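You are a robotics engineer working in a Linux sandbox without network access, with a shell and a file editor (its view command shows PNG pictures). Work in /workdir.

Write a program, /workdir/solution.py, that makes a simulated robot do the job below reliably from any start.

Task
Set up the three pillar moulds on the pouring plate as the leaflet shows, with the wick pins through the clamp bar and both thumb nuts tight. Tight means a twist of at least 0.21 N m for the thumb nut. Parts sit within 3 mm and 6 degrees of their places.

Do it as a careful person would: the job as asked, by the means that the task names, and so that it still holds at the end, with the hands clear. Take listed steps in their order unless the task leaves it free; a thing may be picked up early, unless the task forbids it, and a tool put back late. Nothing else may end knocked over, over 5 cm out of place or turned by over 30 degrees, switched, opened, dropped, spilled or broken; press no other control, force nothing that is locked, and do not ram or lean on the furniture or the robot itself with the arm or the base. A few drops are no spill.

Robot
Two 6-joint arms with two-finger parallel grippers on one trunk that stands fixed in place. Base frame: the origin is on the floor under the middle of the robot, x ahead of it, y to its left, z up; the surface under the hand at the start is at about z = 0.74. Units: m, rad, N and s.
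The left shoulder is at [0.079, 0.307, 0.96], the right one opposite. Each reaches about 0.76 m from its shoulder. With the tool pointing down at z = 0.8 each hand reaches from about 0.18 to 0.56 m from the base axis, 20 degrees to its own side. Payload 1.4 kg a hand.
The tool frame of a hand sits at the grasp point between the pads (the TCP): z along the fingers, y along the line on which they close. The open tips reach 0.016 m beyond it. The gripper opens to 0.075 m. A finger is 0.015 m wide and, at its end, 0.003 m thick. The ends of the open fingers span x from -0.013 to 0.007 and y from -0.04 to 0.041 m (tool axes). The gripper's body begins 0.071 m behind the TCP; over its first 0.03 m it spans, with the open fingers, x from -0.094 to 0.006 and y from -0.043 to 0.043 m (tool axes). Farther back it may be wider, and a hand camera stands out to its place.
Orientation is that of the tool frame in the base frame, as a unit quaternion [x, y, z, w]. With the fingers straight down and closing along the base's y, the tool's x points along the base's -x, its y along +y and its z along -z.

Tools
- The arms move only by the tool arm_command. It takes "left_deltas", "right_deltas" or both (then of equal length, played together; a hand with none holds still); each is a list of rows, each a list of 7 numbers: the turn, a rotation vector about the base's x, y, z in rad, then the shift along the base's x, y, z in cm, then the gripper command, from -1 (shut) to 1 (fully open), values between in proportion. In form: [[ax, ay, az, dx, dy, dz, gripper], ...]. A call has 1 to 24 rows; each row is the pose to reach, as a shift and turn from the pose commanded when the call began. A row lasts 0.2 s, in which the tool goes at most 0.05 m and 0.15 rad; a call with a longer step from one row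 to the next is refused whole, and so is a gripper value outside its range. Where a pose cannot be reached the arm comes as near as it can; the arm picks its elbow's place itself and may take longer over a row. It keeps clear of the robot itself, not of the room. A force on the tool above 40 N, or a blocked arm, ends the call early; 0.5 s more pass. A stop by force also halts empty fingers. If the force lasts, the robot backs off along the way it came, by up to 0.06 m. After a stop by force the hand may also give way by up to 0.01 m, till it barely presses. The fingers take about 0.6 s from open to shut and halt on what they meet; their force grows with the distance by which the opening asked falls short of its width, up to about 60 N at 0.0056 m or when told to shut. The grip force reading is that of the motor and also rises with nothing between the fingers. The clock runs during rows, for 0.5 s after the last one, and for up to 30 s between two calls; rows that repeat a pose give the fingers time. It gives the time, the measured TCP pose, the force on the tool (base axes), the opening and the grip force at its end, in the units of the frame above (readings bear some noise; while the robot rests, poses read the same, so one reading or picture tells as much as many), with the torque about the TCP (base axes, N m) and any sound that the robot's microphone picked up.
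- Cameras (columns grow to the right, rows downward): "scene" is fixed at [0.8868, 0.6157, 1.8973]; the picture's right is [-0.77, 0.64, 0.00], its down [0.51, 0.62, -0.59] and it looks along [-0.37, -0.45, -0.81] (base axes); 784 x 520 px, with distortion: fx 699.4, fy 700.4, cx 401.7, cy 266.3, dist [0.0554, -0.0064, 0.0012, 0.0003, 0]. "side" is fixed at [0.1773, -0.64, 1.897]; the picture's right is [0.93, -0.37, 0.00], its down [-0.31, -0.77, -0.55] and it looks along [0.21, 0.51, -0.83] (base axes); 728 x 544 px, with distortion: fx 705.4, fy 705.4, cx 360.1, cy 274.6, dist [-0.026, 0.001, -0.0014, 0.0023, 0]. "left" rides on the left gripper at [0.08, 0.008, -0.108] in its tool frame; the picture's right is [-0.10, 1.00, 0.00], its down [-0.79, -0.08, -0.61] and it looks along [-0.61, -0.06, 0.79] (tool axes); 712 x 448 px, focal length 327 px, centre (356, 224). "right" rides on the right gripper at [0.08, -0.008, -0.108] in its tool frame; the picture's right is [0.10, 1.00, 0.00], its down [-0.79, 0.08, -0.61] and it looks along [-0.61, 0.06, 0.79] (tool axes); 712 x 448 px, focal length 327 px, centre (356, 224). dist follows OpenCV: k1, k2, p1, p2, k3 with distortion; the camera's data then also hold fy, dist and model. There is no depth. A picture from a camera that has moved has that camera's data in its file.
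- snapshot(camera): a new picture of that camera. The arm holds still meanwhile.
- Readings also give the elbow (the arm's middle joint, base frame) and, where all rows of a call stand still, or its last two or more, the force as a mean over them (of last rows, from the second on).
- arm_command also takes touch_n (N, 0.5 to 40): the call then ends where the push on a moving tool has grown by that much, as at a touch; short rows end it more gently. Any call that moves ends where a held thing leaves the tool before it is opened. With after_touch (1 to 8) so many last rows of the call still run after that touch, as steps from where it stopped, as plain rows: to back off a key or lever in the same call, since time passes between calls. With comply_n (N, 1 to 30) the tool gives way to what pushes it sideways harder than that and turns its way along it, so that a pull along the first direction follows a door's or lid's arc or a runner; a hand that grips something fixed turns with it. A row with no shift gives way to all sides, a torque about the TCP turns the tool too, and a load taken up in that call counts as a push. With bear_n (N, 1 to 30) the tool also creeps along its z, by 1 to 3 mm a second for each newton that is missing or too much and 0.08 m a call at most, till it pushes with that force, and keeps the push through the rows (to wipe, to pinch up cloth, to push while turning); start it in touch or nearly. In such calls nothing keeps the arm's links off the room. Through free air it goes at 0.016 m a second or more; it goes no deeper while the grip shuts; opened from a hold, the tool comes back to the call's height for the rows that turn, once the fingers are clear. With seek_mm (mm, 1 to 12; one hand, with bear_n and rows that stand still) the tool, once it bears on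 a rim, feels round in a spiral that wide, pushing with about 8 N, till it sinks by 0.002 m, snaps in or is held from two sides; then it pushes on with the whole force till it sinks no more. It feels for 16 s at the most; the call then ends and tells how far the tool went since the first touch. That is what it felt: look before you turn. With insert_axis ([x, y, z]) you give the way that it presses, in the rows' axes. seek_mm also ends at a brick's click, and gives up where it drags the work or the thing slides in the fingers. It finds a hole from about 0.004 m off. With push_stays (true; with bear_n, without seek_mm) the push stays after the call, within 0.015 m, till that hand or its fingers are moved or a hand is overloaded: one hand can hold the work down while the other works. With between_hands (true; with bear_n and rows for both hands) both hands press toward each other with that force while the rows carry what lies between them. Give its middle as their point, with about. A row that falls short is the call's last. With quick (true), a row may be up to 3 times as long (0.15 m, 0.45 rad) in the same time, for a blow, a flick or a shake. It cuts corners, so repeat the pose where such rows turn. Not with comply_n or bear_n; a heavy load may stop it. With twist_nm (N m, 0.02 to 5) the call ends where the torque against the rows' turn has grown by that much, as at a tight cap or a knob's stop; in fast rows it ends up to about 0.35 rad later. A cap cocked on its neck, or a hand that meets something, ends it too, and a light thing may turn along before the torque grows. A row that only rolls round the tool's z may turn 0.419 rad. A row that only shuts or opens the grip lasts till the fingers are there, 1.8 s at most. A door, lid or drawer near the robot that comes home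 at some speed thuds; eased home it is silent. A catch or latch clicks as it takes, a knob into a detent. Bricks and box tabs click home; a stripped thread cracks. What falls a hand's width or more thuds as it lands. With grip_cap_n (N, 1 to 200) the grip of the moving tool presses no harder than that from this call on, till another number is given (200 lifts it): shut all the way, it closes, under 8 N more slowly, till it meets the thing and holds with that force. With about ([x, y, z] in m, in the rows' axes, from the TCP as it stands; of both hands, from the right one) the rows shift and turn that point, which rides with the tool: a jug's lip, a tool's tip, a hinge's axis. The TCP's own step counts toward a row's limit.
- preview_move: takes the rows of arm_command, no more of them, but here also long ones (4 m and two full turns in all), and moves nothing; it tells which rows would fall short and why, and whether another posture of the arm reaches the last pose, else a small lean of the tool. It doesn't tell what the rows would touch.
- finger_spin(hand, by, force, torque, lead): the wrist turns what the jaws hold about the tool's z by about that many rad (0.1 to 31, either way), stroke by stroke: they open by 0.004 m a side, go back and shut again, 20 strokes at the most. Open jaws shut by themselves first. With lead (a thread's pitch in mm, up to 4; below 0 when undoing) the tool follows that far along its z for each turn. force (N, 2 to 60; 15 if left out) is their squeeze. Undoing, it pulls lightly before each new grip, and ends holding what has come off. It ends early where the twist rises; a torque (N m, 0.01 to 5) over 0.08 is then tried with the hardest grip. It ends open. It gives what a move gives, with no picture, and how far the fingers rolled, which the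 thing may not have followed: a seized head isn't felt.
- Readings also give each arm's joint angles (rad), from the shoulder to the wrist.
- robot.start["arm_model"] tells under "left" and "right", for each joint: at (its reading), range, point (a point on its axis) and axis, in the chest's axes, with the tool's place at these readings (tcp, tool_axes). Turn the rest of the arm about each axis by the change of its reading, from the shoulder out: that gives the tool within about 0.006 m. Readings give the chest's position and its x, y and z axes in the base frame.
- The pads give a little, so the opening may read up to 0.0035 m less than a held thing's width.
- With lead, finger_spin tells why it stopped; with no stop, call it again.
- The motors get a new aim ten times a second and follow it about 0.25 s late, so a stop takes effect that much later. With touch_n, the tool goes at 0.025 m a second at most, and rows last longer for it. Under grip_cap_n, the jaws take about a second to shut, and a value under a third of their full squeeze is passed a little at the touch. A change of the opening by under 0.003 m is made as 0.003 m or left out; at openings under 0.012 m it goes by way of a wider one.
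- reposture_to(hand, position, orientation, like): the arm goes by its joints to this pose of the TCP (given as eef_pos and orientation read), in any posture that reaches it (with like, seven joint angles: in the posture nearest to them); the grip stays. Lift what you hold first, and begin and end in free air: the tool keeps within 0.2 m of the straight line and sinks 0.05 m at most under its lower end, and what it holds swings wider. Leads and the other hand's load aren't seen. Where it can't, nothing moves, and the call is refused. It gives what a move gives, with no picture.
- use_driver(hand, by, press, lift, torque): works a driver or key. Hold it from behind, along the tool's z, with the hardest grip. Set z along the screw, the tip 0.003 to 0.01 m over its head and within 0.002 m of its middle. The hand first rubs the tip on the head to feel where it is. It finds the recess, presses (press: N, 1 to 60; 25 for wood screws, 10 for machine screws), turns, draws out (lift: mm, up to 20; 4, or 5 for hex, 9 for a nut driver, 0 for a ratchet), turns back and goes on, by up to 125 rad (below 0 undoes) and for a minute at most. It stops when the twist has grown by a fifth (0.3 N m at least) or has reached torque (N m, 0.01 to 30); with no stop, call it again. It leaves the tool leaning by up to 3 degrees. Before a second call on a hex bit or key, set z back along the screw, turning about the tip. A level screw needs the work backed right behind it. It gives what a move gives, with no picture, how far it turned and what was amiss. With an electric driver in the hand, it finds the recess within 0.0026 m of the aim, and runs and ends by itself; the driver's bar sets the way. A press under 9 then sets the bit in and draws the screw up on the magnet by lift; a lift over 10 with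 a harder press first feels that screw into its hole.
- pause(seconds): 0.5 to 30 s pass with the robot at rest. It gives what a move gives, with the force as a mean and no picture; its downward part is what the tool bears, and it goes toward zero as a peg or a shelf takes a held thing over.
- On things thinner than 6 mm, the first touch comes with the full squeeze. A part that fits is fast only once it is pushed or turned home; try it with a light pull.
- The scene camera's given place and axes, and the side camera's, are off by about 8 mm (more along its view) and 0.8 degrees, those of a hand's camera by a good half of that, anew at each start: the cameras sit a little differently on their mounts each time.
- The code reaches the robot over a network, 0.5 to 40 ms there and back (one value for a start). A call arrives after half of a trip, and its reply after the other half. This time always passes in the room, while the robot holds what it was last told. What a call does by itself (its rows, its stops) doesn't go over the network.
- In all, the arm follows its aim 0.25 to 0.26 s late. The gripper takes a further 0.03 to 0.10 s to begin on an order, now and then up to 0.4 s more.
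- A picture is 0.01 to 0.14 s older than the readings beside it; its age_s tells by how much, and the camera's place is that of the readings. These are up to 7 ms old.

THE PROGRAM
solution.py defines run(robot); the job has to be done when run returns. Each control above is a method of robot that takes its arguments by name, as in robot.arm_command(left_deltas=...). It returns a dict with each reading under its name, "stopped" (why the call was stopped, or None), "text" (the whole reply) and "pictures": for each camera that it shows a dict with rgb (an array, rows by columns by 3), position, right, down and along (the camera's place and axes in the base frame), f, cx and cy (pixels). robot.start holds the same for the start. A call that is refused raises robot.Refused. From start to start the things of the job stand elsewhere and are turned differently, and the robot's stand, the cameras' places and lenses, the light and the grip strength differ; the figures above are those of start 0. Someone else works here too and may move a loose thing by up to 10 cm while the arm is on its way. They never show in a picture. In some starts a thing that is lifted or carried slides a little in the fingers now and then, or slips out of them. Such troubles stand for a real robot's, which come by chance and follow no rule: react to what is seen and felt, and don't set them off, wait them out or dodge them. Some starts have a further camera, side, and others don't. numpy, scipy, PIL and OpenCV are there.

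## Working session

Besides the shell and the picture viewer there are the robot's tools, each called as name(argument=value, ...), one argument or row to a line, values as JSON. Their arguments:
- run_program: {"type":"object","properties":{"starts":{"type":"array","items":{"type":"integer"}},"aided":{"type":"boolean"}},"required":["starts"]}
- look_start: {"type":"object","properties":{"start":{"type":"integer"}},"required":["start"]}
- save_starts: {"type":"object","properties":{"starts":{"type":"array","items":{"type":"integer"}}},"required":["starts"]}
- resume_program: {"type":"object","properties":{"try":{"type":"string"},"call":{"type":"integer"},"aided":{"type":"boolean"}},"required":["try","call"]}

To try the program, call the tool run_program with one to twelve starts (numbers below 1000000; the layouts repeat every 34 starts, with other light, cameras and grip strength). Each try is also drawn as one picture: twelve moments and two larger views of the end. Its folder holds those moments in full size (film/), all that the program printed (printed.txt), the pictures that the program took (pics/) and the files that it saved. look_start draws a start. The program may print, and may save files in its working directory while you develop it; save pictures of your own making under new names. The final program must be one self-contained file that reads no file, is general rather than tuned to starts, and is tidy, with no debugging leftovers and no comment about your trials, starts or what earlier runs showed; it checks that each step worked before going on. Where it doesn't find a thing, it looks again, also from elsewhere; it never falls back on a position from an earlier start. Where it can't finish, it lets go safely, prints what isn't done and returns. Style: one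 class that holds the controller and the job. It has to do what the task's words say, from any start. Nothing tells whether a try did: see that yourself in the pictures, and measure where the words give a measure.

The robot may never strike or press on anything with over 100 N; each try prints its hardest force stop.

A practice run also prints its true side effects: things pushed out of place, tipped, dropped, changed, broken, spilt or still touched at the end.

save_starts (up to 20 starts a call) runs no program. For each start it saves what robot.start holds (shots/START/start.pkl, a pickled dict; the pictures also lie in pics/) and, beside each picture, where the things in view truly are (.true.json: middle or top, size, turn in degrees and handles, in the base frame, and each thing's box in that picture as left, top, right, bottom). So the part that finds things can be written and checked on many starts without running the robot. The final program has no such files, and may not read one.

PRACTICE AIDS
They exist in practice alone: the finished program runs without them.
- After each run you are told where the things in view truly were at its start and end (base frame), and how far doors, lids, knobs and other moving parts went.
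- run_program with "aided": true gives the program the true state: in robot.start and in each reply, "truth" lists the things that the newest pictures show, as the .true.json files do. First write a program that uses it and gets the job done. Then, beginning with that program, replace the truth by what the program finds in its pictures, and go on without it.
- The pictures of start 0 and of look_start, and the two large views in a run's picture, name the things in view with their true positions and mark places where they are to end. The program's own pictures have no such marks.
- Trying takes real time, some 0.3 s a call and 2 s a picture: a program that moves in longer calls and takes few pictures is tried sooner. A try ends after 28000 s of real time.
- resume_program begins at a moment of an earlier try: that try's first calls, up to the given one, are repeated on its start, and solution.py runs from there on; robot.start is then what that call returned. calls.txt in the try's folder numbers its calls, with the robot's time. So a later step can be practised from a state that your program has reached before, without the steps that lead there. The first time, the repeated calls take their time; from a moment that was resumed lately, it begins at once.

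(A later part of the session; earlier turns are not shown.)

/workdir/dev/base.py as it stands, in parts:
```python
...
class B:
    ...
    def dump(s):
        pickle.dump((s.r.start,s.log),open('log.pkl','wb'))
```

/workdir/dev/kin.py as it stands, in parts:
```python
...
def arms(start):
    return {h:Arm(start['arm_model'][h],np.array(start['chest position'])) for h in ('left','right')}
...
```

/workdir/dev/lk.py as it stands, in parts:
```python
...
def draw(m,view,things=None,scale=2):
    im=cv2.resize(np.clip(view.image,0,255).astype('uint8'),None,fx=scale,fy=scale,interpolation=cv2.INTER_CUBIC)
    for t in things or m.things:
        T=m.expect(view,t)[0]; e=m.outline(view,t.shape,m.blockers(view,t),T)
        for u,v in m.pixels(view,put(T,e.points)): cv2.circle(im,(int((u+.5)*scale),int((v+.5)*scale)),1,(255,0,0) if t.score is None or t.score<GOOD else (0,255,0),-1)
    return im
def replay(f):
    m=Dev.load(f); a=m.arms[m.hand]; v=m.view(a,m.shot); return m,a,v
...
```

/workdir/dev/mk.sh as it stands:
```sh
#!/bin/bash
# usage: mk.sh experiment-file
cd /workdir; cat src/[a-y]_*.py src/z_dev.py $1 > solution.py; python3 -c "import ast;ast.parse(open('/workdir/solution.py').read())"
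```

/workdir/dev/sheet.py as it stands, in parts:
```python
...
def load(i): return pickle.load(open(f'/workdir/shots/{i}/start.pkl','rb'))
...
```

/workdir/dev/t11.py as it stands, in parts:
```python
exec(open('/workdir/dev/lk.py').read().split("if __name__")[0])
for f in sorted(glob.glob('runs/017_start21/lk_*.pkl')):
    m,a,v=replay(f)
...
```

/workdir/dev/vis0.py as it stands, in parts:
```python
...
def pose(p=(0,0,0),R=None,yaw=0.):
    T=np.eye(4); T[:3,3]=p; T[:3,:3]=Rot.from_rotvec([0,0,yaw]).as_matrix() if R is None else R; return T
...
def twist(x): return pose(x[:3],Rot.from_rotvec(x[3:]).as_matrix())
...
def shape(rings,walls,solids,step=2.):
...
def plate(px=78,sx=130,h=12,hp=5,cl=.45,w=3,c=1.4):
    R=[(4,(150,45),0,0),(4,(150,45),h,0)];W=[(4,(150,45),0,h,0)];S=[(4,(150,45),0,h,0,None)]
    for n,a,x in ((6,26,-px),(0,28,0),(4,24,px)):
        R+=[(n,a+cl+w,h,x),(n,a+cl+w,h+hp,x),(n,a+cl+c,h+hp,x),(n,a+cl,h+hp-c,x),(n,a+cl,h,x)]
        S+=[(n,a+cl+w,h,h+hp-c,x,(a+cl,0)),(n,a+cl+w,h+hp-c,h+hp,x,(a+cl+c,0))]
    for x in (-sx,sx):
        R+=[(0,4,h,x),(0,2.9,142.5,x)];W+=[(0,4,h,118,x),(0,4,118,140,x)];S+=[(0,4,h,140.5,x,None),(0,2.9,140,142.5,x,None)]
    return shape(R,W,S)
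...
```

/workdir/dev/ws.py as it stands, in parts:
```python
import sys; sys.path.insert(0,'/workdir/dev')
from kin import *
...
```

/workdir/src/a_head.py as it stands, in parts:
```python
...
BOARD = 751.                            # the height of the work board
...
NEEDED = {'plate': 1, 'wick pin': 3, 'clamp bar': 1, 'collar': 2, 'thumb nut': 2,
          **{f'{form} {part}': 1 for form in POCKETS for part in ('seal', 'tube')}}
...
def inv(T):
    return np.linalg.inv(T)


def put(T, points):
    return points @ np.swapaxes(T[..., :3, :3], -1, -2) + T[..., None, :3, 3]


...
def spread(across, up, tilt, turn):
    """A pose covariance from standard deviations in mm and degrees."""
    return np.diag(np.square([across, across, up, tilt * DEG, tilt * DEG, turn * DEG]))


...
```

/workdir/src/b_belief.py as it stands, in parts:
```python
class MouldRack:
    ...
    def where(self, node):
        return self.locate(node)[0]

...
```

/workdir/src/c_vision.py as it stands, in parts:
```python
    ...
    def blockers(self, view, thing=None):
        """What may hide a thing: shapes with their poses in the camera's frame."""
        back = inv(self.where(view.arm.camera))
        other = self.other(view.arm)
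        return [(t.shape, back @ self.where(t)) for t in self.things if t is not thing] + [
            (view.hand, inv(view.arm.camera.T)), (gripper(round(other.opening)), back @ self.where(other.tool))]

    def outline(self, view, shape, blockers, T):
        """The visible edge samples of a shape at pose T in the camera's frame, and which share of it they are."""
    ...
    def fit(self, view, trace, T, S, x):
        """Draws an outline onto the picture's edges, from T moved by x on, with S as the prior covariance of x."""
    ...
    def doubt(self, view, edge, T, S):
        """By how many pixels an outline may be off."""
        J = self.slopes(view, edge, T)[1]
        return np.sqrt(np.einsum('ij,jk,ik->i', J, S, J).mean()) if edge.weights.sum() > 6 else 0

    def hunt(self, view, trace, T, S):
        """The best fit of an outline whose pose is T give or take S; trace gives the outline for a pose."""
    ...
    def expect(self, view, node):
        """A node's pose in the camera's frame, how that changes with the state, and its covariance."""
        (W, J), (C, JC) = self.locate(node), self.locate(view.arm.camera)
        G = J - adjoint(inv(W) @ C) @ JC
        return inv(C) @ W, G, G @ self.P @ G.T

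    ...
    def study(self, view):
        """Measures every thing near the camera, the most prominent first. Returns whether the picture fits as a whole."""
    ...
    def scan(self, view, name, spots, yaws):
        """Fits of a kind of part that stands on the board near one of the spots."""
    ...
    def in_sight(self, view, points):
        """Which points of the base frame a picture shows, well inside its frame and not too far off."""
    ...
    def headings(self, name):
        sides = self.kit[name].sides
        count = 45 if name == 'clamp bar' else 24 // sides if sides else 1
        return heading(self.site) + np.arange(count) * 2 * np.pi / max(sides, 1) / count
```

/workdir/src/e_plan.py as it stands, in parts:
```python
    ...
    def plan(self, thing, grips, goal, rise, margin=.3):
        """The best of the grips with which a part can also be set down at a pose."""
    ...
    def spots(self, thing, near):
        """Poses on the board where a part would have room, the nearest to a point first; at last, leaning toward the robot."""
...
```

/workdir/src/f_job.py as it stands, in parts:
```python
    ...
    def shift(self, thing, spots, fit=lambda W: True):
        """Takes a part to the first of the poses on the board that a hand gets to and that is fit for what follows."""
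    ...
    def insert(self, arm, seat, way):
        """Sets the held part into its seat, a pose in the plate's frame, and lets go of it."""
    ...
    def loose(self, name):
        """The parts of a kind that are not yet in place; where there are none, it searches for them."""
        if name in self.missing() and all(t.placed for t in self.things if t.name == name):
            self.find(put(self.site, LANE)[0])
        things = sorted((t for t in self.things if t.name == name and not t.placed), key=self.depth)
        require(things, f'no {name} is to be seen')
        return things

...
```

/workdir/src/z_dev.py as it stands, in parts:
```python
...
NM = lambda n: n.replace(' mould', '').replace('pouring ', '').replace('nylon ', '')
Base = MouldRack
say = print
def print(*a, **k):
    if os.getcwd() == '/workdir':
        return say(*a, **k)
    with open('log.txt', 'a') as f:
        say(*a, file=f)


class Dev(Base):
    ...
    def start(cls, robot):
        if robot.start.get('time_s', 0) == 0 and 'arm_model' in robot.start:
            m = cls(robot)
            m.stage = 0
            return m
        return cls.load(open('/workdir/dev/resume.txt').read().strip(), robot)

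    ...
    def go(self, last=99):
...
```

```bash
cd /workdir; cat dev/lk.py; cat > dev/g14.py <<'EOF'
"""Scores of true and false standing finds in survey pictures, and of the fingers and plate."""
import sys,re; sys.path.insert(0,'/workdir/dev')
from lk import *
import glob
dirs=sorted(sum((glob.glob(f'/workdir/runs/{r}_start*') for r in ('047','049','051','055','056')),[]))[int(sys.argv[1])::2]
out=[]
for d in dirs:
    num=lambda f:int(re.findall(r'_(\d+)\.pkl',f)[0])
    cks=sorted(glob.glob(d+'/ck_*.pkl'),key=num); lks=sorted(glob.glob(d+'/lk_*.pkl'),key=num)
    if not cks or not lks: continue
    last=Dev.load(cks[-1]); steady={h:a.clarity for h,a in last.arms.items()}
    truth={}
    fs=[f for f in lks if num(f)<=num(cks[0])][:12]
    for f in fs:
        for x in pickle.load(open(f,'rb'))['truth']: truth[(NM(x['name']),tuple(np.round(x['centre'],2)))]=1000*np.array(x['centre'])
    for f in fs:
        m,a,v=replay(f)
        if m.site is None: continue
        c0=a.clarity
        if not Base.study(m,v): continue
        known=[(t.name,t.score*a.clarity) for t in m.things if t.score]
        m.things=[m.plate]
        tiles = put(m.site, np.mgrid[-360:361:60, -210:91:60, :1].reshape(3, -1).T) * [1, 1, 0] + [0, 0, BOARD]
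        tiles=tiles[m.in_sight(v,tiles+[0,0,20])]
        for name in NEEDED:
            if name=='plate': continue
            best=[]
            for x in sorted(m.scan(v,name,tiles,m.headings(name)),key=lambda x:-x.merit):
                if all(np.linalg.norm((x.W-y.W)[:2,3])>15 for y in best): best.append(x)
            for x in best:
                near=[(np.linalg.norm(c[:2]-x.W[:2,3]),k[0]) for k,c in truth.items()]
                dist,what=min(near)
                out.append(dict(d=d,f=f,hand=a.hand,name=name,score=x.merit,size=x.fit.size,share=x.fit.share,what=what if dist<25 else None,dist=dist,c0=c0,steady=steady[a.hand],xy=x.W[:2,3],known=known))
    say(d,len(out),flush=True)
    pickle.dump(out,open(f'/workdir/dev/finds{sys.argv[1]}.pkl','wb'))
EOF
(OMP_NUM_THREADS=1 timeout 560 python3 dev/g14.py 0 > /tmp/a0.txt 2>&1 &); OMP_NUM_THREADS=1 timeout 560 python3 dev/g14.py 1 2>&1 | tail -3; tail -2 /tmp/a0.txt
```

```text
import sys,glob
exec(''.join(open(f).read() for f in sorted(glob.glob('/workdir/src/[a-z]_*.py'))))
def draw(m,view,things=None,scale=2):
    im=cv2.resize(np.clip(view.image,0,255).astype('uint8'),None,fx=scale,fy=scale,interpolation=cv2.INTER_CUBIC)
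    for t in things or m.things:
        T=m.expect(view,t)[0]; e=m.outline(view,t.shape,m.blockers(view,t),T)
        for u,v in m.pixels(view,put(T,e.points)): cv2.circle(im,(int((u+.5)*scale),int((v+.5)*scale)),1,(255,0,0) if t.score is None or t.score<GOOD else (0,255,0),-1)
    return im
def replay(f):
    m=Dev.load(f); a=m.arms[m.hand]; v=m.view(a,m.shot); return m,a,v
if __name__=='__main__':
    out=[]
    for f in sys.argv[1:]:
        m,a,v=replay(f); m.study(v); print([(t.name,round(t.score,2)) for t in m.things if t.score is not None])
        out.append(draw(m,v)[::-1,::-1])
    cv2.imwrite('/workdir/v/m.png',np.vstack(out)[...,::-1])
/workdir/runs/049_start66 443
/workdir/runs/051_start69 470
/workdir/runs/051_start71 501
/workdir/runs/049_start62 410
/workdir/runs/051_start68 445
```

```bash
cd /workdir; cat > /tmp/s.py <<'EOF'
import pickle,numpy as np,collections
o=pickle.load(open('dev/finds0.pkl','rb'))+pickle.load(open('dev/finds1.pkl','rb'))
print(len(o),len({x['d'] for x in o}))
print('steady',np.percentile([x['steady'] for x in o],[0,10,50,90,100]).round(2))
for name in sorted({x['name'] for x in o}):
    T=np.array([x['score']/x['steady'] for x in o if x['name']==name and x['what']==name and x['dist']<16])
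    F=[x for x in o if x['name']==name and x['what']!=name]
    F0=np.array([x['score']/x['steady'] for x in F if x['what'] is None]); F1=np.array([x['score']/x['steady'] for x in F if x['what']])
    p=lambda a,q: np.percentile(a,q).round(2) if len(a) else []
    print(f'{name:13s} true',len(T),p(T,[0,5,25,50]),' false/empty',len(F0),p(F0,[50,90,100]),' false/other',len(F1),p(F1,[50,90,100]),collections.Counter(x['what'] for x in F).most_common(3))
# best true per part and start
best=collections.defaultdict(float)
for x in o:
    if x['what']==x['name'] and x['dist']<16:
        k=(x['d'],x['name'],tuple((x['xy']/60).round())); best[k]=max(best[k],x['score']/x['steady'])
print(np.percentile(list(best.values()),[0,2,5,10,50]).round(2))
for d in sorted({x['d'] for x in o}):
    for h in ('left','right'):
        X=[x for x in o if x['d']==d and x['hand']==h]
        if X: print(d[-11:],h[0],round(X[0]['steady'],2),'plate',[round(float(s),2) for n,s in X[0]['known'] if n=='plate'],'true',np.round(np.median([x['score'] for x in X if x['what']==x['name']] or [0]),2),'maxfalse',round(max([x['score'] for x in X if x['what']!=x['name']],default=0),2),end=' | ')
    print()
EOF
python3 /tmp/s.py
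```

```text
946 27
steady [0.56 0.61 0.64 0.67 0.7 ]
clamp bar     true 67 [1.05 1.07 1.09 1.11]  false/empty 2 [0.82 0.84 0.84]  false/other 0 [] [(None, 2)]
collar        true 76 [0.96 1.   1.05 1.07]  false/empty 0 []  false/other 66 [0.84 0.89 0.96] [('wick pin', 66)]
hexagon seal  true 67 [0.91 0.94 0.99 1.01]  false/empty 0 []  false/other 0 [] []
hexagon tube  true 60 [0.97 0.98 1.04 1.06]  false/empty 2 [0.77 0.79 0.79]  false/other 41 [0.84 0.9  0.92] [('round tube', 41), (None, 2)]
round seal    true 43 [0.75 0.97 1.02 1.04]  false/empty 0 []  false/other 0 [] []
round tube    true 50 [0.98 1.   1.07 1.09]  false/empty 7 [0.81 0.85 0.87]  false/other 15 [0.81 0.86 0.9 ] [('pillar work board', 10), (None, 7), ('hexagon tube', 5)]
square seal   true 53 [0.85 0.93 0.99 1.01]  false/empty 0 []  false/other 0 [] []
square tube   true 78 [0.99 1.   1.05 1.08]  false/empty 3 [0.82 0.86 0.87]  false/other 4 [0.79 0.83 0.84] [(None, 3), ('round tube', 3), ('hexagon tube', 1)]
thumb nut     true 89 [0.84 0.95 1.   1.04]  false/empty 0 []  false/other 8 [0.83 0.86 0.87] [('collar', 7), ('hexagon seal', 1)]
wick pin      true 131 [0.83 1.01 1.06 1.08]  false/empty 1 [0.8 0.8 0.8]  false/other 14 [0.85 0.87 0.89] [('collar', 14), (None, 1)]
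[0.85 0.96 0.99 1.01 1.07]
047_start11 l 0.67 plate [0.73] true 0.71 maxfalse 0.57 | 047_start11 r 0.63 plate [0.81] true 0.7 maxfalse 0.56 | 
047_start12 l 0.65 plate [0.74] true 0.72 maxfalse 0.59 | 047_start12 r 0.63 plate [0.76] true 0.69 maxfalse 0.54 | 
047_start13 l 0.62 plate [0.64] true 0.66 maxfalse 0 | 047_start13 r 0.64 plate [0.77] true 0.68 maxfalse 0.54 | 
047_start19 l 0.66 plate [0.69] true 0.68 maxfalse 0.56 | 047_start19 r 0.61 plate [0.74] true 0.64 maxfalse 0 | 
047_start20 l 0.69 plate [0.73] true 0.71 maxfalse 0.6 | 047_start20 r 0.63 plate [0.77] true 0.7 maxfalse 0.53 | 
047_start22 l 0.64 plate [0.67] true 0.67 maxfalse 0.54 | 047_start22 r 0.65 plate [0.75] true 0.69 maxfalse 0.53 | 
047_start26 l 0.63 plate [0.66] true 0.67 maxfalse 0.53 | 047_start26 r 0.63 plate [0.77] true 0.7 maxfalse 0.51 | 
047_start29 l 0.61 plate [0.66] true 0.65 maxfalse 0.53 | 047_start29 r 0.64 plate [0.73] true 0.7 maxfalse 0.54 | 
/047_start3 l 0.66 plate [0.71] true 0.68 maxfalse 0.58 | 
047_start30 l 0.65 plate [0.68] true 0.68 maxfalse 0.57 | 047_start30 r 0.61 plate [0.76] true 0.67 maxfalse 0.53 | 
/047_start4 l 0.63 plate [0.66] true 0.68 maxfalse 0.57 | /047_start4 r 0.61 plate [0.76] true 0.65 maxfalse 0.5 | 
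/047_start9 l 0.64 plate [0.7] true 0.67 maxfalse 0.56 | /047_start9 r 0.64 plate [0.74] true 0.7 maxfalse 0.57 | 
049_start34 l 0.62 plate [0.7] true 0.68 maxfalse 0.54 | 049_start34 r 0.64 plate [0.73] true 0.7 maxfalse 0.54 | 
049_start39 l 0.66 plate [0.72] true 0.7 maxfalse 0.6 | 049_start39 r 0.67 plate [0.77] true 0.71 maxfalse 0.58 | 
049_start40 l 0.68 plate [0.75] true 0.71 maxfalse 0.6 | 049_start40 r 0.66 plate [0.75] true 0.68 maxfalse 0.54 | 
049_start42 l 0.68 plate [0.75] true 0.71 maxfalse 0.59 | 049_start42 r 0.66 plate [0.78] true 0.7 maxfalse 0.56 | 
049_start44 l 0.63 plate [0.69] true 0.67 maxfalse 0 | 049_start44 r 0.63 plate [0.72] true 0.67 maxfalse 0.53 | 
049_start48 l 0.65 plate [0.69] true 0.67 maxfalse 0.54 | 049_start48 r 0.64 plate [0.71] true 0.68 maxfalse 0.56 | 
049_start50 l 0.67 plate [0.74] true 0.71 maxfalse 0.58 | 049_start50 r 0.62 plate [0.81] true 0.69 maxfalse 0 | 
049_start51 l 0.7 plate [0.76] true 0.73 maxfalse 0.6 | 049_start51 r 0.61 plate [0.7] true 0.68 maxfalse 0.54 | 
049_start55 l 0.6 plate [0.63] true 0.65 maxfalse 0.55 | 049_start55 r 0.61 plate [0.71] true 0.63 maxfalse 0.53 | 
049_start57 l 0.63 plate [0.68] true 0.66 maxfalse 0.52 | 049_start57 r 0.63 plate [0.78] true 0.71 maxfalse 0.57 | 
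049_start62 l 0.64 plate [0.74] true 0.68 maxfalse 0.62 | 049_start62 r 0.56 plate [0.65] true 0.63 maxfalse 0 | 
049_start66 l 0.67 plate [0.73] true 0.7 maxfalse 0.58 | 
051_start68 l 0.64 plate [0.71] true 0.69 maxfalse 0.57 | 051_start68 r 0.64 plate [0.71] true 0.69 maxfalse 0.55 | 
051_start69 l 0.65 plate [0.74] true 0.71 maxfalse 0.57 | 051_start69 r 0.62 plate [0.73] true 0.64 maxfalse 0.52 | 
051_start71 l 0.66 plate [0.74] true 0.71 maxfalse 0.6 | 051_start71 r 0.61 plate [0.64] true 0.64 maxfalse 0 | 
```

```bash
cd /workdir; ls runs/056_start116/ck_*; cat dev/x19.py; cat > dev/x21.py <<'EOF'


class Forced(Dev):
    only = None

    def grips(self, *a, **k):
        return [g for g in super().grips(*a, **k) if self.only in (None, g.arm.hand)]


def run(robot):
    m = Forced.start(robot)
    thing = m.loose('collar')[0]
    seat = m.where(m.plate) @ pose([130, 0, 121])

    def fit(W):
        m.only = 'left'
        ok = m.plan(thing, m.grips(thing, W), seat, 38).cost < np.inf
        m.only = None
        return ok
    m.shift(thing, m.spots(thing, (m.where(m.plate) @ pose([-60, -110, 0]))[:3, 3]), fit)
    m.only = 'left'
    m.go(13)
EOF
grep -n "CHECKPOINT stage 13" runs/056_start116/log.txt
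```

```text
runs/056_start116/ck_110.pkl
runs/056_start116/ck_131.pkl
runs/056_start116/ck_157.pkl
runs/056_start116/ck_185.pkl
runs/056_start116/ck_212.pkl
runs/056_start116/ck_23.pkl
runs/056_start116/ck_242.pkl
runs/056_start116/ck_275.pkl
runs/056_start116/ck_307.pkl
runs/056_start116/ck_338.pkl
runs/056_start116/ck_365.pkl
runs/056_start116/ck_39.pkl
runs/056_start116/ck_390.pkl
runs/056_start116/ck_415.pkl
runs/056_start116/ck_58.pkl
runs/056_start116/ck_81.pkl


def run(robot):
    m = Dev.start(robot)
    m.withdraw()
    m.go()
219:CHECKPOINT stage 13 call 338 t=538.6 cpu=76 clock=20:55:06
```

```bash
cd /workdir; echo /workdir/runs/056_start116/ck_338.pkl > dev/resume.txt; dev/mk.sh dev/x21.py; sed -n 336,341p runs/056_start116/calls.txt
```

```text
336 536.7 s arm_command
337 538.6 s arm_command
338 538.6 s snapshot
339 544.4 s arm_command
340 549.0 s arm_command
341 549.0 s snapshot
```

resume_program(
  try="056_start116",
  call=338,
  aided=true,
)

```text
start 116: the program ran to its end; ended at 706 s after 105 calls; force stops 0; side effects: none; picture: runs/057_start116/film.png
truly, at the start (base frame, m): pouring plate middle [0.563, 0.041, 0.822], turned -91.0 degrees; hexagon seal middle [0.507, 0.272, 0.761], turned -91.0 degrees; wick pin middle [0.609, 0.36, 0.805], turned -91.0 degrees; hexagon mould tube middle [0.398, -0.186, 0.793], turned -91.0 degrees; round seal middle [0.407, 0.274, 0.761], turned -91.0 degrees; wick pin middle [0.509, 0.362, 0.805], turned -91.0 degrees; round mould tube middle [0.598, -0.19, 0.793], turned -91.0 degrees; square seal middle [0.607, 0.27, 0.761], turned -91.0 degrees; wick pin middle [0.409, 0.364, 0.805], turned -91.0 degrees; square mould tube middle [0.498, -0.188, 0.793], turned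 -91.0 degrees; clamp bar middle [0.413, 0.044, 0.757], turned -91.0 degrees; nylon collar middle [0.397, -0.276, 0.755], turned -91.0 degrees; nylon collar middle [0.462, -0.277, 0.755], turned -91.0 degrees; thumb nut middle [0.532, -0.278, 0.758], turned -91.0 degrees; thumb nut middle [0.602, -0.28, 0.758], turned -91.0 degrees; pillar mould work board middle [0.503, 0.042, 0.745], turned -91.0 degrees
truly, at the end (base frame, m): pouring plate middle [0.52, 0.041, 0.822], turned -89.0 degrees; hexagon seal middle [0.519, 0.119, 0.773], turned -90.0 degrees; wick pin middle [0.522, -0.036, 0.829], turned -132.0 degrees; hexagon mould tube middle [0.519, 0.119, 0.817], turned -30.0 degrees; round seal middle [0.52, 0.042, 0.773], turned -124.0 degrees; wick pin middle [0.52, 0.042, 0.829], turned -118.0 degrees; round mould tube middle [0.52, 0.042, 0.817], turned -87.0 degrees; square seal middle [0.522, -0.037, 0.773], turned -90.0 degrees; wick pin middle [0.519, 0.12, 0.829], turned -157.0 degrees; square mould tube middle [0.522, -0.037, 0.817], turned -89.0 degrees; clamp bar middle [0.52, 0.041, 0.866], turned -89.0 degrees; nylon collar middle [0.519, 0.171, 0.876], turned -52.0 degrees; nylon collar middle [0.522, -0.09, 0.876], turned -59.0 degrees; thumb nut middle [0.532, -0.278, 0.758], turned -91.0 degrees; thumb nut middle [0.602, -0.28, 0.758], turned -91.0 degrees
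TROUBLE 369 the plate is not where it was
TROUBLE 388 the plate is not where it was
TROUBLE 419 the collar does not go home
```

```bash
cd /workdir; cut -c1-200 runs/057_start116/log.txt | head -100
```

```text
 grasp collar 2.0 right 20
  look 341 right t=549.8 [ 0.6 -0.6 -0.4] [-0.1 -0.1 -0.1] ppl1.06 tnu1.02 cco1.09 stu1.08 tnu1.02 cba1.05 0.2 
  look 343 right t=551.6 [ 0.1 -0.3 -0.3] [ 0.1 -0.  -0.1] ppl1.08 tnu0.96 cco1.08 stu1.08 tnu0.95 cba1.08 0.1 
  jaws 20.7 36.0
  look 350 right t=564.0 [ 1.3 -0.9 -0. ] [-0.   0.1  0.1] ppl0.90 rtu1.04 cco1.05 cba0.99 0.2  slid [ 0.1  0.  -0.3] [-0.   0.4  0. ]
  look 356 right t=571.6 [0.3 0.1 0.1] [-0.1  0.   0.1] ppl1.06 rtu1.05 cco1.06 stu1.09 cba1.01 0.2 
   cmp collar [421.6  98.4 755.5] [ 8.6 -2.6  0.5] 46.2 -50.0 tilt 0 rel [ -62.2 -105.8    4. ]
STEP 13 collar on the right stud
 grasp collar 2.9 left 40
  look 361 left t=587.1 [0.  0.2 0.2] [-0.1 -0.   0.2] ppl1.06 rtu1.06 cco1.08 stu1.09 cba0.93 0.2 
  look 363 left t=589.0 [-0.3  0.3  0.2] [-0.1 -0.   0.1] ppl1.08 rtu1.04 cco0.81 cco0.99 cba1.06 0.2 
  jaws 20.7 36.4
  look 369 left t=600.8 [-0. -0.  0.] [ 0. -0. -0.] cco1.03 cba0.54 0.1  slid [ 0.4  0.  -0.1] [0.  0.3 0. ]
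 TROUBLE 369 600.8 RuntimeError('the plate is not where it was')
  look 373 left t=609.7 [-0.4 -0.4  0.1] [-0.2  0.1 -0.1] ppl1.03 htu1.09 rtu1.06 cco0.99 cco0.99 stu1.00 cba1.00 0.3  slid [ 0.2  0.  -0.4] [-0.  -0.1  0. ]
STEP 13 collar on the right stud
  look 376 left t=617.7 [-1.3  0.1 -0.8] [-0.   0.1 -0. ] cco1.01 cba0.94 0.1  slid [ 0.1  0.  -0.1] [-0.   0.1  0. ]
  look 378 left t=619.4 [-0.7 -0.  -0.8] [-0.  0.  0.] cco0.99 cba0.96 0.1  slid [ 0.1  0.  -0.1] [-0.   0.1  0. ]
  settle True 6 [[-0.2, 0.5, 1.2], [-0.2, 0.5, 1.2]] sag [-0.  2. -4.  4.  1.  2.] fr [2. 6. 5. 5. 4. 3.]
    off [-0.4  0.6 19.4] [-0.2 -0.4 -0.1] [[-0.8, 0.0, 2.8]]
  look 388 left t=628.3 [-0. -0. -0.] [-0. -0. -0.] cco1.08 cba0.71 0.1  slid [ 0.1  0.  -0.2] [ 0.   0.3 -0. ]
 TROUBLE 388 628.3 RuntimeError('the plate is not where it was')
  look 392 left t=636.6 [-0.1 -0.2 -0.2] [-0.2  0.  -0. ] ppl1.07 htu1.09 rtu1.04 cco0.99 cco1.05 stu1.00 cba1.00 0.3  slid [ 0.1  0.  -0.2] [-0.   0.1  0. ]
STEP 13 collar on the right stud
  look 395 left t=644.8 [-0.7  0.2 -0.6] [ 0.  0. -0.] cco1.05 cba0.91 0.1  slid [ 0.1  0.  -0.1] [-0.   0.2  0. ]
  look 397 left t=646.4 [-0.   0.5 -0.9] [0. 0. 0.] cco1.06 cba0.99 0.1  slid [ 0.1  0.  -0.1] [0.  0.1 0. ]
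    off [ 0.5  0.6 20.4] [-0.5 -0.2 -0. ] [[-0.8, 1.1, 3.6]]
  look 402 left t=651.5 [0.7 0.3 0.3] [ 0.  -0.1  0. ] cco1.05 cba0.78 0.1  slid [ 0.   0.  -0.1] [ 0.   0.1 -0. ]
    off [ 0.  -1.1 20.8] [-0.4 -0.3  0. ] [[-1.5, 1.3, 3.3]]
  look 409 left t=658.0 [-0.2  0.1  0. ] [-0.  0. -0.] cco1.04 cba0.95 0.1  slid [ 0.   0.  -0.1] [ 0.   0.1 -0. ]
    off [ 0.9 -0.1 21.4] [-0.2 -0.4 -0.1] [[-0.9, 0.9, 3.9]]
  look 413 left t=665.9 [-0.4  0.  -1.5] [-0.   0.1 -0.2] ppl0.87 tnu0.92 cco1.08 tnu0.91 0.2  slid [ 0.  0. -0.] [ 0.   0.1 -0. ]
  look 419 left t=673.3 [-0.1  0.7 -0.4] [0.1 0.1 0.2] ppl0.95 tnu0.89 cco1.10 stu1.06 tnu0.90 cba1.02 0.2 
   cmp collar [ 517.8 -169.6  755.5] [ 9.8 -2.6  0.5] -44.1 -63.0 tilt 0 rel [207.8 -15.5   4. ]
 TROUBLE 419 673.3 RuntimeError('the collar does not go home')
STEP 13 collar on the right stud
 grasp collar 4.5 left 50
  look 421 left t=675.4 [0.3 0.5 0.2] [0.1 0.  0.1] ppl0.91 tnu0.91 cco1.04 stu1.11 tnu0.87 0.1 
  look 423 left t=677.2 [ 0.  -0.5 -0. ] [-0.1 -0.   0. ] ppl0.97 tnu0.89 cco1.06 tnu0.97 0.2 
  jaws 20.4 35.4
  look 430 left t=687.3 [-0.8 -0.3 -0.6] [-0.   0.1 -0. ] cco1.00 cba1.01 0.1  slid [-0.2  0.  -0.3] [ 0.   0.6 -0. ]
  look 432 left t=688.5 [-0.3 -0.2  0.3] [0.1 0.  0. ] cco1.02 tnu1.06 cba0.99 0.1  slid [ 0.   0.  -0.1] [ 0. -0. -0.]
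    off [-1.1  0.4 10.3] [ 0.  0. -0.] [[-0.6, 0.5, -1.0]]
  look 437 left t=693.5 [-0.3 -0.1  0.4] [0.  0.1 0.1] ppl1.12 cco1.09 stu1.04 tnu0.98 cba1.11 0.2  slid [ 0.1  0.  -0.2] [-0.  0.  0.]
    off [-0.7  0.1  0.2] [-0.2 -0.1  0. ] [[0.1, 0.0, 0.2]]
    off [-0.7  0.1  0.2] [-0.2 -0.1  0. ] [[0.1, 0.0, 0.2]]
  look 441 left t=697.5 [-0.5 -0.1 -0.8] [ 0.   0.1 -0. ] cco1.06 cba1.05 0.1 
   cmp collar [531.8 -90.6 876.8] [ 9.8 -0.6  0.8] -44.0 -59.0 tilt 0 rel [131.   -0.3 125. ]
    off [-0.2  0.   0.4] [ 0.3 -0.1  0. ] []
CHECKPOINT stage 14 call 441 t=697.5 cpu=13 clock=22:16:37
let go None 705.8
```

```bash
cd /workdir; cat > dev/g15.py <<'EOF'
import sys; sys.path.insert(0,'/workdir/dev')
from lk import *
out=[]
for f in sys.argv[1:]:
    m,a,v=replay(f)
    T=m.expect(v,m.plate)[0]; e=m.outline(v,m.plate.shape,m.blockers(v,m.plate),T); say('plate share',e.share,e.weights.sum())
    raw=cv2.resize(np.clip(v.image,0,255).astype('uint8'),None,fx=3,fy=3,interpolation=cv2.INTER_CUBIC)
    before=draw(m,v,scale=3); m.study(v)
    out.append(np.hstack([im[:700,750:1400][::-1,::-1] for im in (raw,before)]))
cv2.imwrite('/workdir/v/m.png',np.vstack(out)[...,::-1])
EOF
python3 dev/g15.py runs/057_start116/lk_369.pkl runs/057_start116/lk_402.pkl
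```

```text
plate share 0.03426791277258567 41.75809005661209
  look 369 left t=600.8 [-0. -0.  0.] [ 0. -0. -0.] cco1.03 cba0.54 0.1  slid [ 0.4  0.  -0.1] [0.  0.3 0. ]
plate share 0.03894080996884735 47.542712994057034
  look 402 left t=651.5 [0.7 0.3 0.3] [ 0.  -0.1  0. ] cco1.05 cba0.78 0.1  slid [ 0.   0.  -0.1] [ 0.   0.1 -0. ]
```

View /workdir/v/m.png

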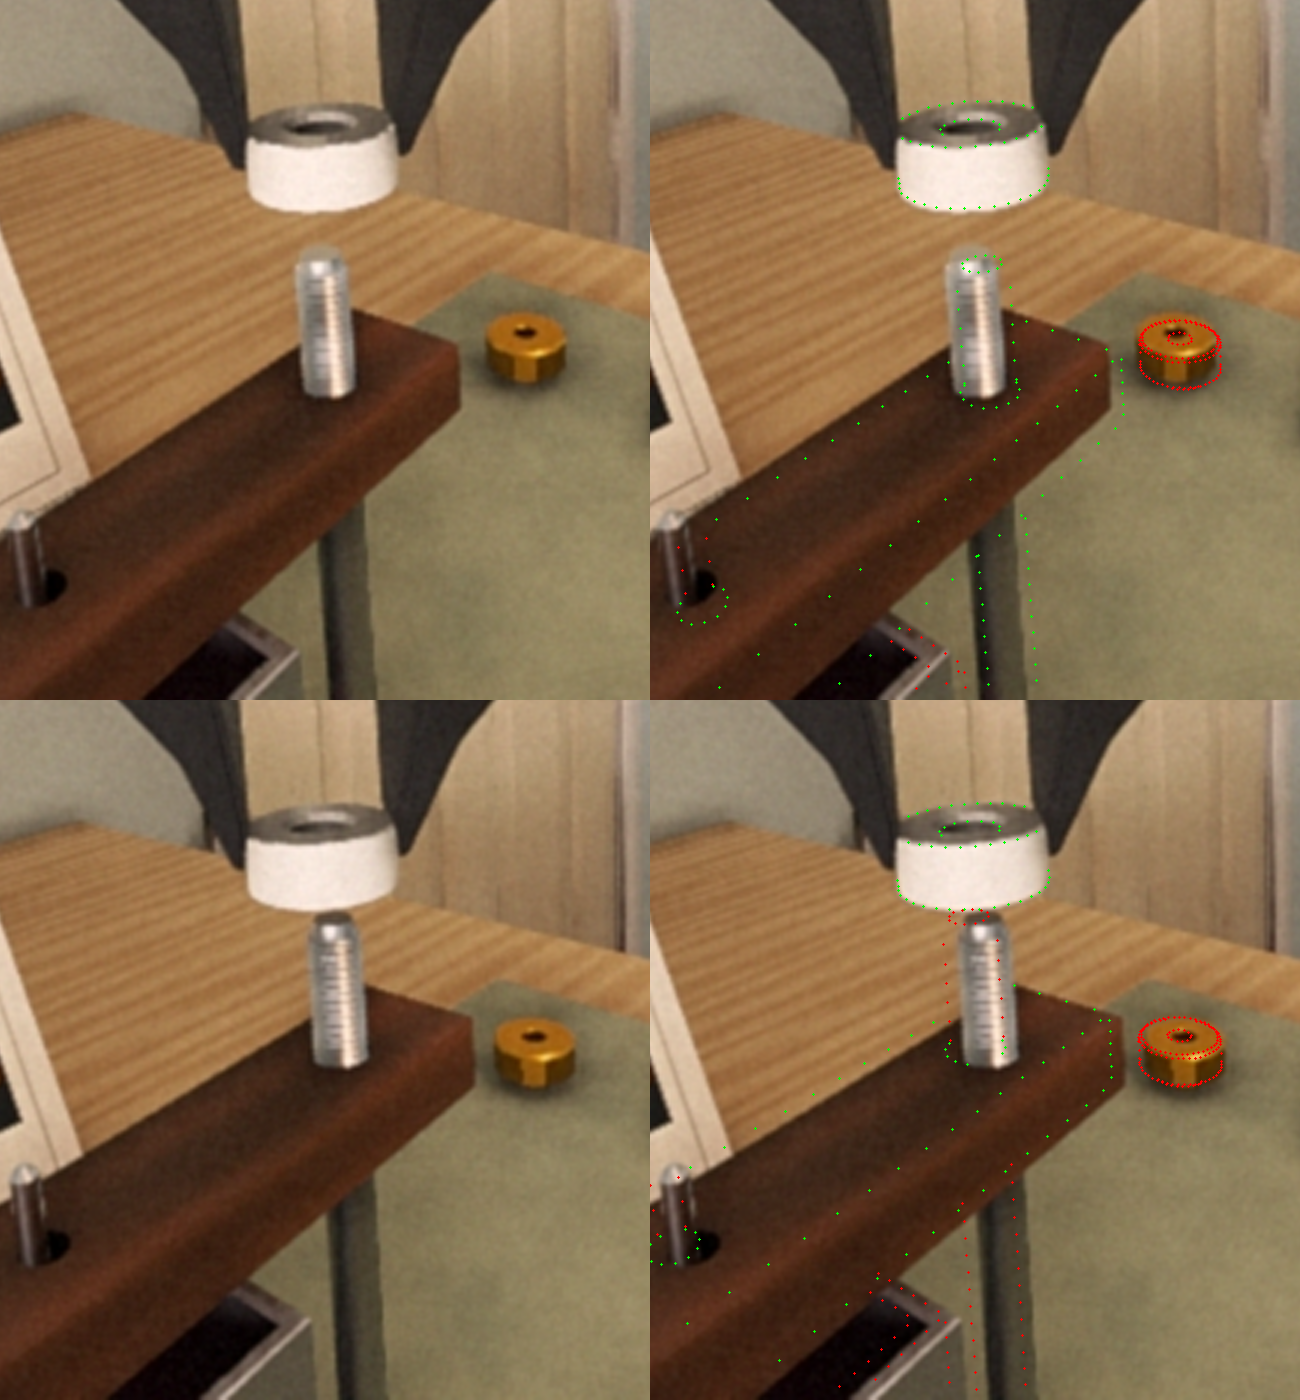

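```bash
cd /workdir; cat > dev/g16.py <<'EOF'
"""Joint fit of all standing things with the usual and with a wider doubt of the hand."""
import sys,re; sys.path.insert(0,'/workdir/dev')
from lk import *
def test(f):
    m,a,view=replay(f); self=m
    eye=m.where(a.camera)[:3,3]
    for t in m.things: t.distance=np.linalg.norm(m.where(t)[:3,3]-eye)
    near = sorted((t for t in m.things if t.distance < 330 + 2 * t.shape.radius), key=lambda t: t.distance / t.shape.radius)
    things=[t for t in near if t.parent is None or t.parent is m.plate]
    if not things: return
    T, G, S = self.expect(view, things[0])
    members = [(t.shape, self.blockers(view, t), inv(self.where(things[0])) @ self.where(t)) for t in things]
    def trace(U):
        edges = [self.outline(view, shape, [(s, U @ inv(T) @ B) for s, B in blockers[:-2]] + blockers[-2:], U @ link) for shape, blockers, link in members]
        return Record(points=np.vstack([put(link, e.points) for e, (_, _, link) in zip(edges, members)]), share=1.,
                      **{key: np.concatenate([vars(e)[key] for e in edges]) for key in ('normals', 'grain', 'weights')})
    d=self.doubt(view,trace(T),T,S)
    if d>3 or d==0: return
    t0=time.process_time(); n=m.fit(view,trace,T,S,np.zeros(6)); t1=time.process_time()
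    B=G[:,a.tool.block]; E=B@spread(2,2,.3,.3)@B.T
    w=m.hunt(view,trace,T,S+E); t2=time.process_time()
    tool=inv(T)@inv(a.camera.T); p=tool[:3,3]
    mv=lambda x: put(twist(x),p[None])[0]-p
    return dict(f=f,doubt=d,n=n.score/a.clarity,w=w.score/a.clarity,size=n.size,mn=mv(n.x),mw=mv(w.x),tn=t1-t0,tw=t2-t1,load=a.load and a.load.name)
fs=sorted(glob.glob('/workdir/runs/057_start116/lk_*'))+sorted(glob.glob('/workdir/runs/056_start116/lk_*'))+sorted(glob.glob('/workdir/runs/051_start7[0-3]/lk_*'))
out=[]
for f in fs[int(sys.argv[1])::2]:
    r=test(f)
    if r: out.append(r)
pickle.dump(out,open(f'/workdir/dev/wide{sys.argv[1]}.pkl','wb'))
EOF
(OMP_NUM_THREADS=1 timeout 560 python3 dev/g16.py 0 > /tmp/a0.txt 2>&1 &); OMP_NUM_THREADS=1 timeout 560 python3 dev/g16.py 1 2>&1 | tail -3; sleep 10; cat > /tmp/s.py <<'EOF'
import pickle,numpy as np
np.set_printoptions(precision=1,suppress=True)
o=pickle.load(open('dev/wide0.pkl','rb'))+pickle.load(open('dev/wide1.pkl','rb'))
print(len(o),'n',np.percentile([x['n'] for x in o],[1,5,10,25,50]).round(2),'t',np.mean([x['tn'] for x in o]),np.mean([x['tw'] for x in o]))
print('move',np.percentile([np.linalg.norm(x['mw']) for x in o],[50,75,90,97,100]))
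for x in sorted(o,key=lambda x:x['n']-x['w'])[:32]: print(x['f'][14:],x['load'],round(x['doubt'],1),round(x['n'],2),round(x['w'],2),round(x['size']),x['mn'],x['mw'])
EOF
python3 /tmp/s.py
```

```text
666 n [0.7 0.8 0.9 0.9 1. ] t 0.12184649807957976 0.19415823918168162
move [1.2 1.7 2.3 3.1 8. ]
051_start73/lk_226.pkl hexagon tube 1.5 0.42 0.92 408 [-0.2 -0.2 -0.3] [ 1.  -2.2 -2.5]
051_start73/lk_252.pkl square tube 1.2 0.51 0.97 1318 [ 0.2 -1.9 -0.5] [ 0.2 -1.9 -3.2]
051_start73/lk_15.pkl None 1.4 0.66 1.1 360 [ 0.5  1.5 -0.7] [2.8 2.3 1.8]
056_start116/lk_384.pkl thumb nut 1.5 0.57 0.98 235 [ 0.6 -0.6 -0.8] [ 1.3 -1.6 -2.3]
057_start116/lk_369.pkl collar 1.5 0.63 0.98 137 [0.2 2.2 0.2] [-0.8  1.7  1.6]
051_start71/lk_13.pkl None 2.6 0.73 1.04 303 [ 2.5  0.8 -0.8] [ 3.8 -0.9  0.7]
056_start116/lk_208.pkl hexagon tube 1.4 0.61 0.89 723 [-0.2  0.7 -0.9] [-0.6  1.8 -2. ]
051_start70/lk_9.pkl None 1.7 0.86 1.11 808 [-0.9  3.7 -2.7] [-3.8  2.8  1.6]
051_start70/lk_7.pkl None 2.7 0.83 1.07 765 [-2.4 -0.7 -0.1] [-7.7 -1.9  0.7]
056_start116/lk_238.pkl square tube 1.3 0.76 0.99 1398 [-0.4  0.7 -0.9] [-0.9  1.1 -1.8]
051_start70/lk_76.pkl None 1.6 0.74 0.96 685 [-0.6 -0.3  0.9] [-1.2 -1.6 -0. ]
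051_start70/lk_145.pkl None 1.3 0.88 1.09 119 [-0.3 -0.   0.3] [-2.1  0.7  0.7]
051_start72/lk_7.pkl None 2.4 0.85 1.05 655 [ 4.8 -1.9  1. ] [ 6.5 -1.3  0. ]
051_start73/lk_288.pkl round tube 1.6 0.73 0.92 1139 [ 0.4 -1.9 -1.2] [ 0.5 -1.9 -2.8]
051_start70/lk_242.pkl round tube 1.4 0.75 0.93 1119 [-0.2  1.5 -1.3] [-0.3  1.6 -2.3]
056_start116/lk_271.pkl round tube 1.5 0.77 0.96 1247 [-0.7  0.5 -1.4] [-0.8  0.4 -2.3]
051_start72/lk_65.pkl hexagon seal 1.4 0.76 0.91 1392 [-0.8  0.6 -1. ] [-2.6 -0.1  0.4]
056_start116/lk_275.pkl None 1.2 0.89 1.01 1247 [ 1.9 -0.   1.8] [ 2.1 -2.5  0.8]
056_start116/lk_282.pkl None 1.5 0.74 0.86 625 [-0.4 -1.   0.2] [ 2.  -1.1 -0.3]
051_start70/lk_60.pkl hexagon seal 1.7 0.77 0.89 1253 [ 0.7 -1.1  1. ] [ 0.7 -1.7  1.7]
051_start73/lk_132.pkl None 1.2 0.85 0.97 282 [ 1.3  3.3 -1.2] [ 1.   3.9 -2.1]
051_start70/lk_62.pkl hexagon seal 1.2 0.83 0.94 1232 [ 0.6 -0.7 -0.6] [ 1.2 -0.5 -1.6]
056_start116/lk_280.pkl None 2.1 0.71 0.81 837 [ 0.5 -0.3 -0.7] [ 2.2 -0.6 -0.7]
056_start116/lk_85.pkl None 1.6 0.88 0.98 658 [-1.3  0.4  0.4] [-1.4  1.2 -0.6]
051_start71/lk_11.pkl None 1.9 1.01 1.11 583 [-1.9  1.   1.5] [-2.5  1.5  0.9]
051_start72/lk_260.pkl round tube 1.5 0.83 0.93 1313 [ 1.  -1.7 -1.9] [ 1.  -1.8 -2. ]
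056_start116/lk_29.pkl None 2.6 0.68 0.77 710 [ 0.9 -0.4  0.9] [ 1.9 -2.2  0.4]
051_start72/lk_386.pkl thumb nut 1.0 0.93 1.02 929 [-1.5  0.9 -2.3] [-1.8  0.9 -2.3]
051_start70/lk_250.pkl None 1.5 0.81 0.9 607 [1.4 0.7 0.2] [ 1.6  0.7 -0.6]
056_start116/lk_70.pkl hexagon seal 1.7 0.81 0.89 1040 [ 1.  -0.  -0.2] [ 1.4 -0.6 -0.5]
051_start73/lk_260.pkl square tube 1.4 0.91 0.98 1307 [-0.1 -1.2 -2.5] [-0.2 -1.2 -2.7]
056_start116/lk_27.pkl None 2.8 0.8 0.87 1022 [-1.1 -1.  -0.2] [-1.9 -1.9  0.1]
```

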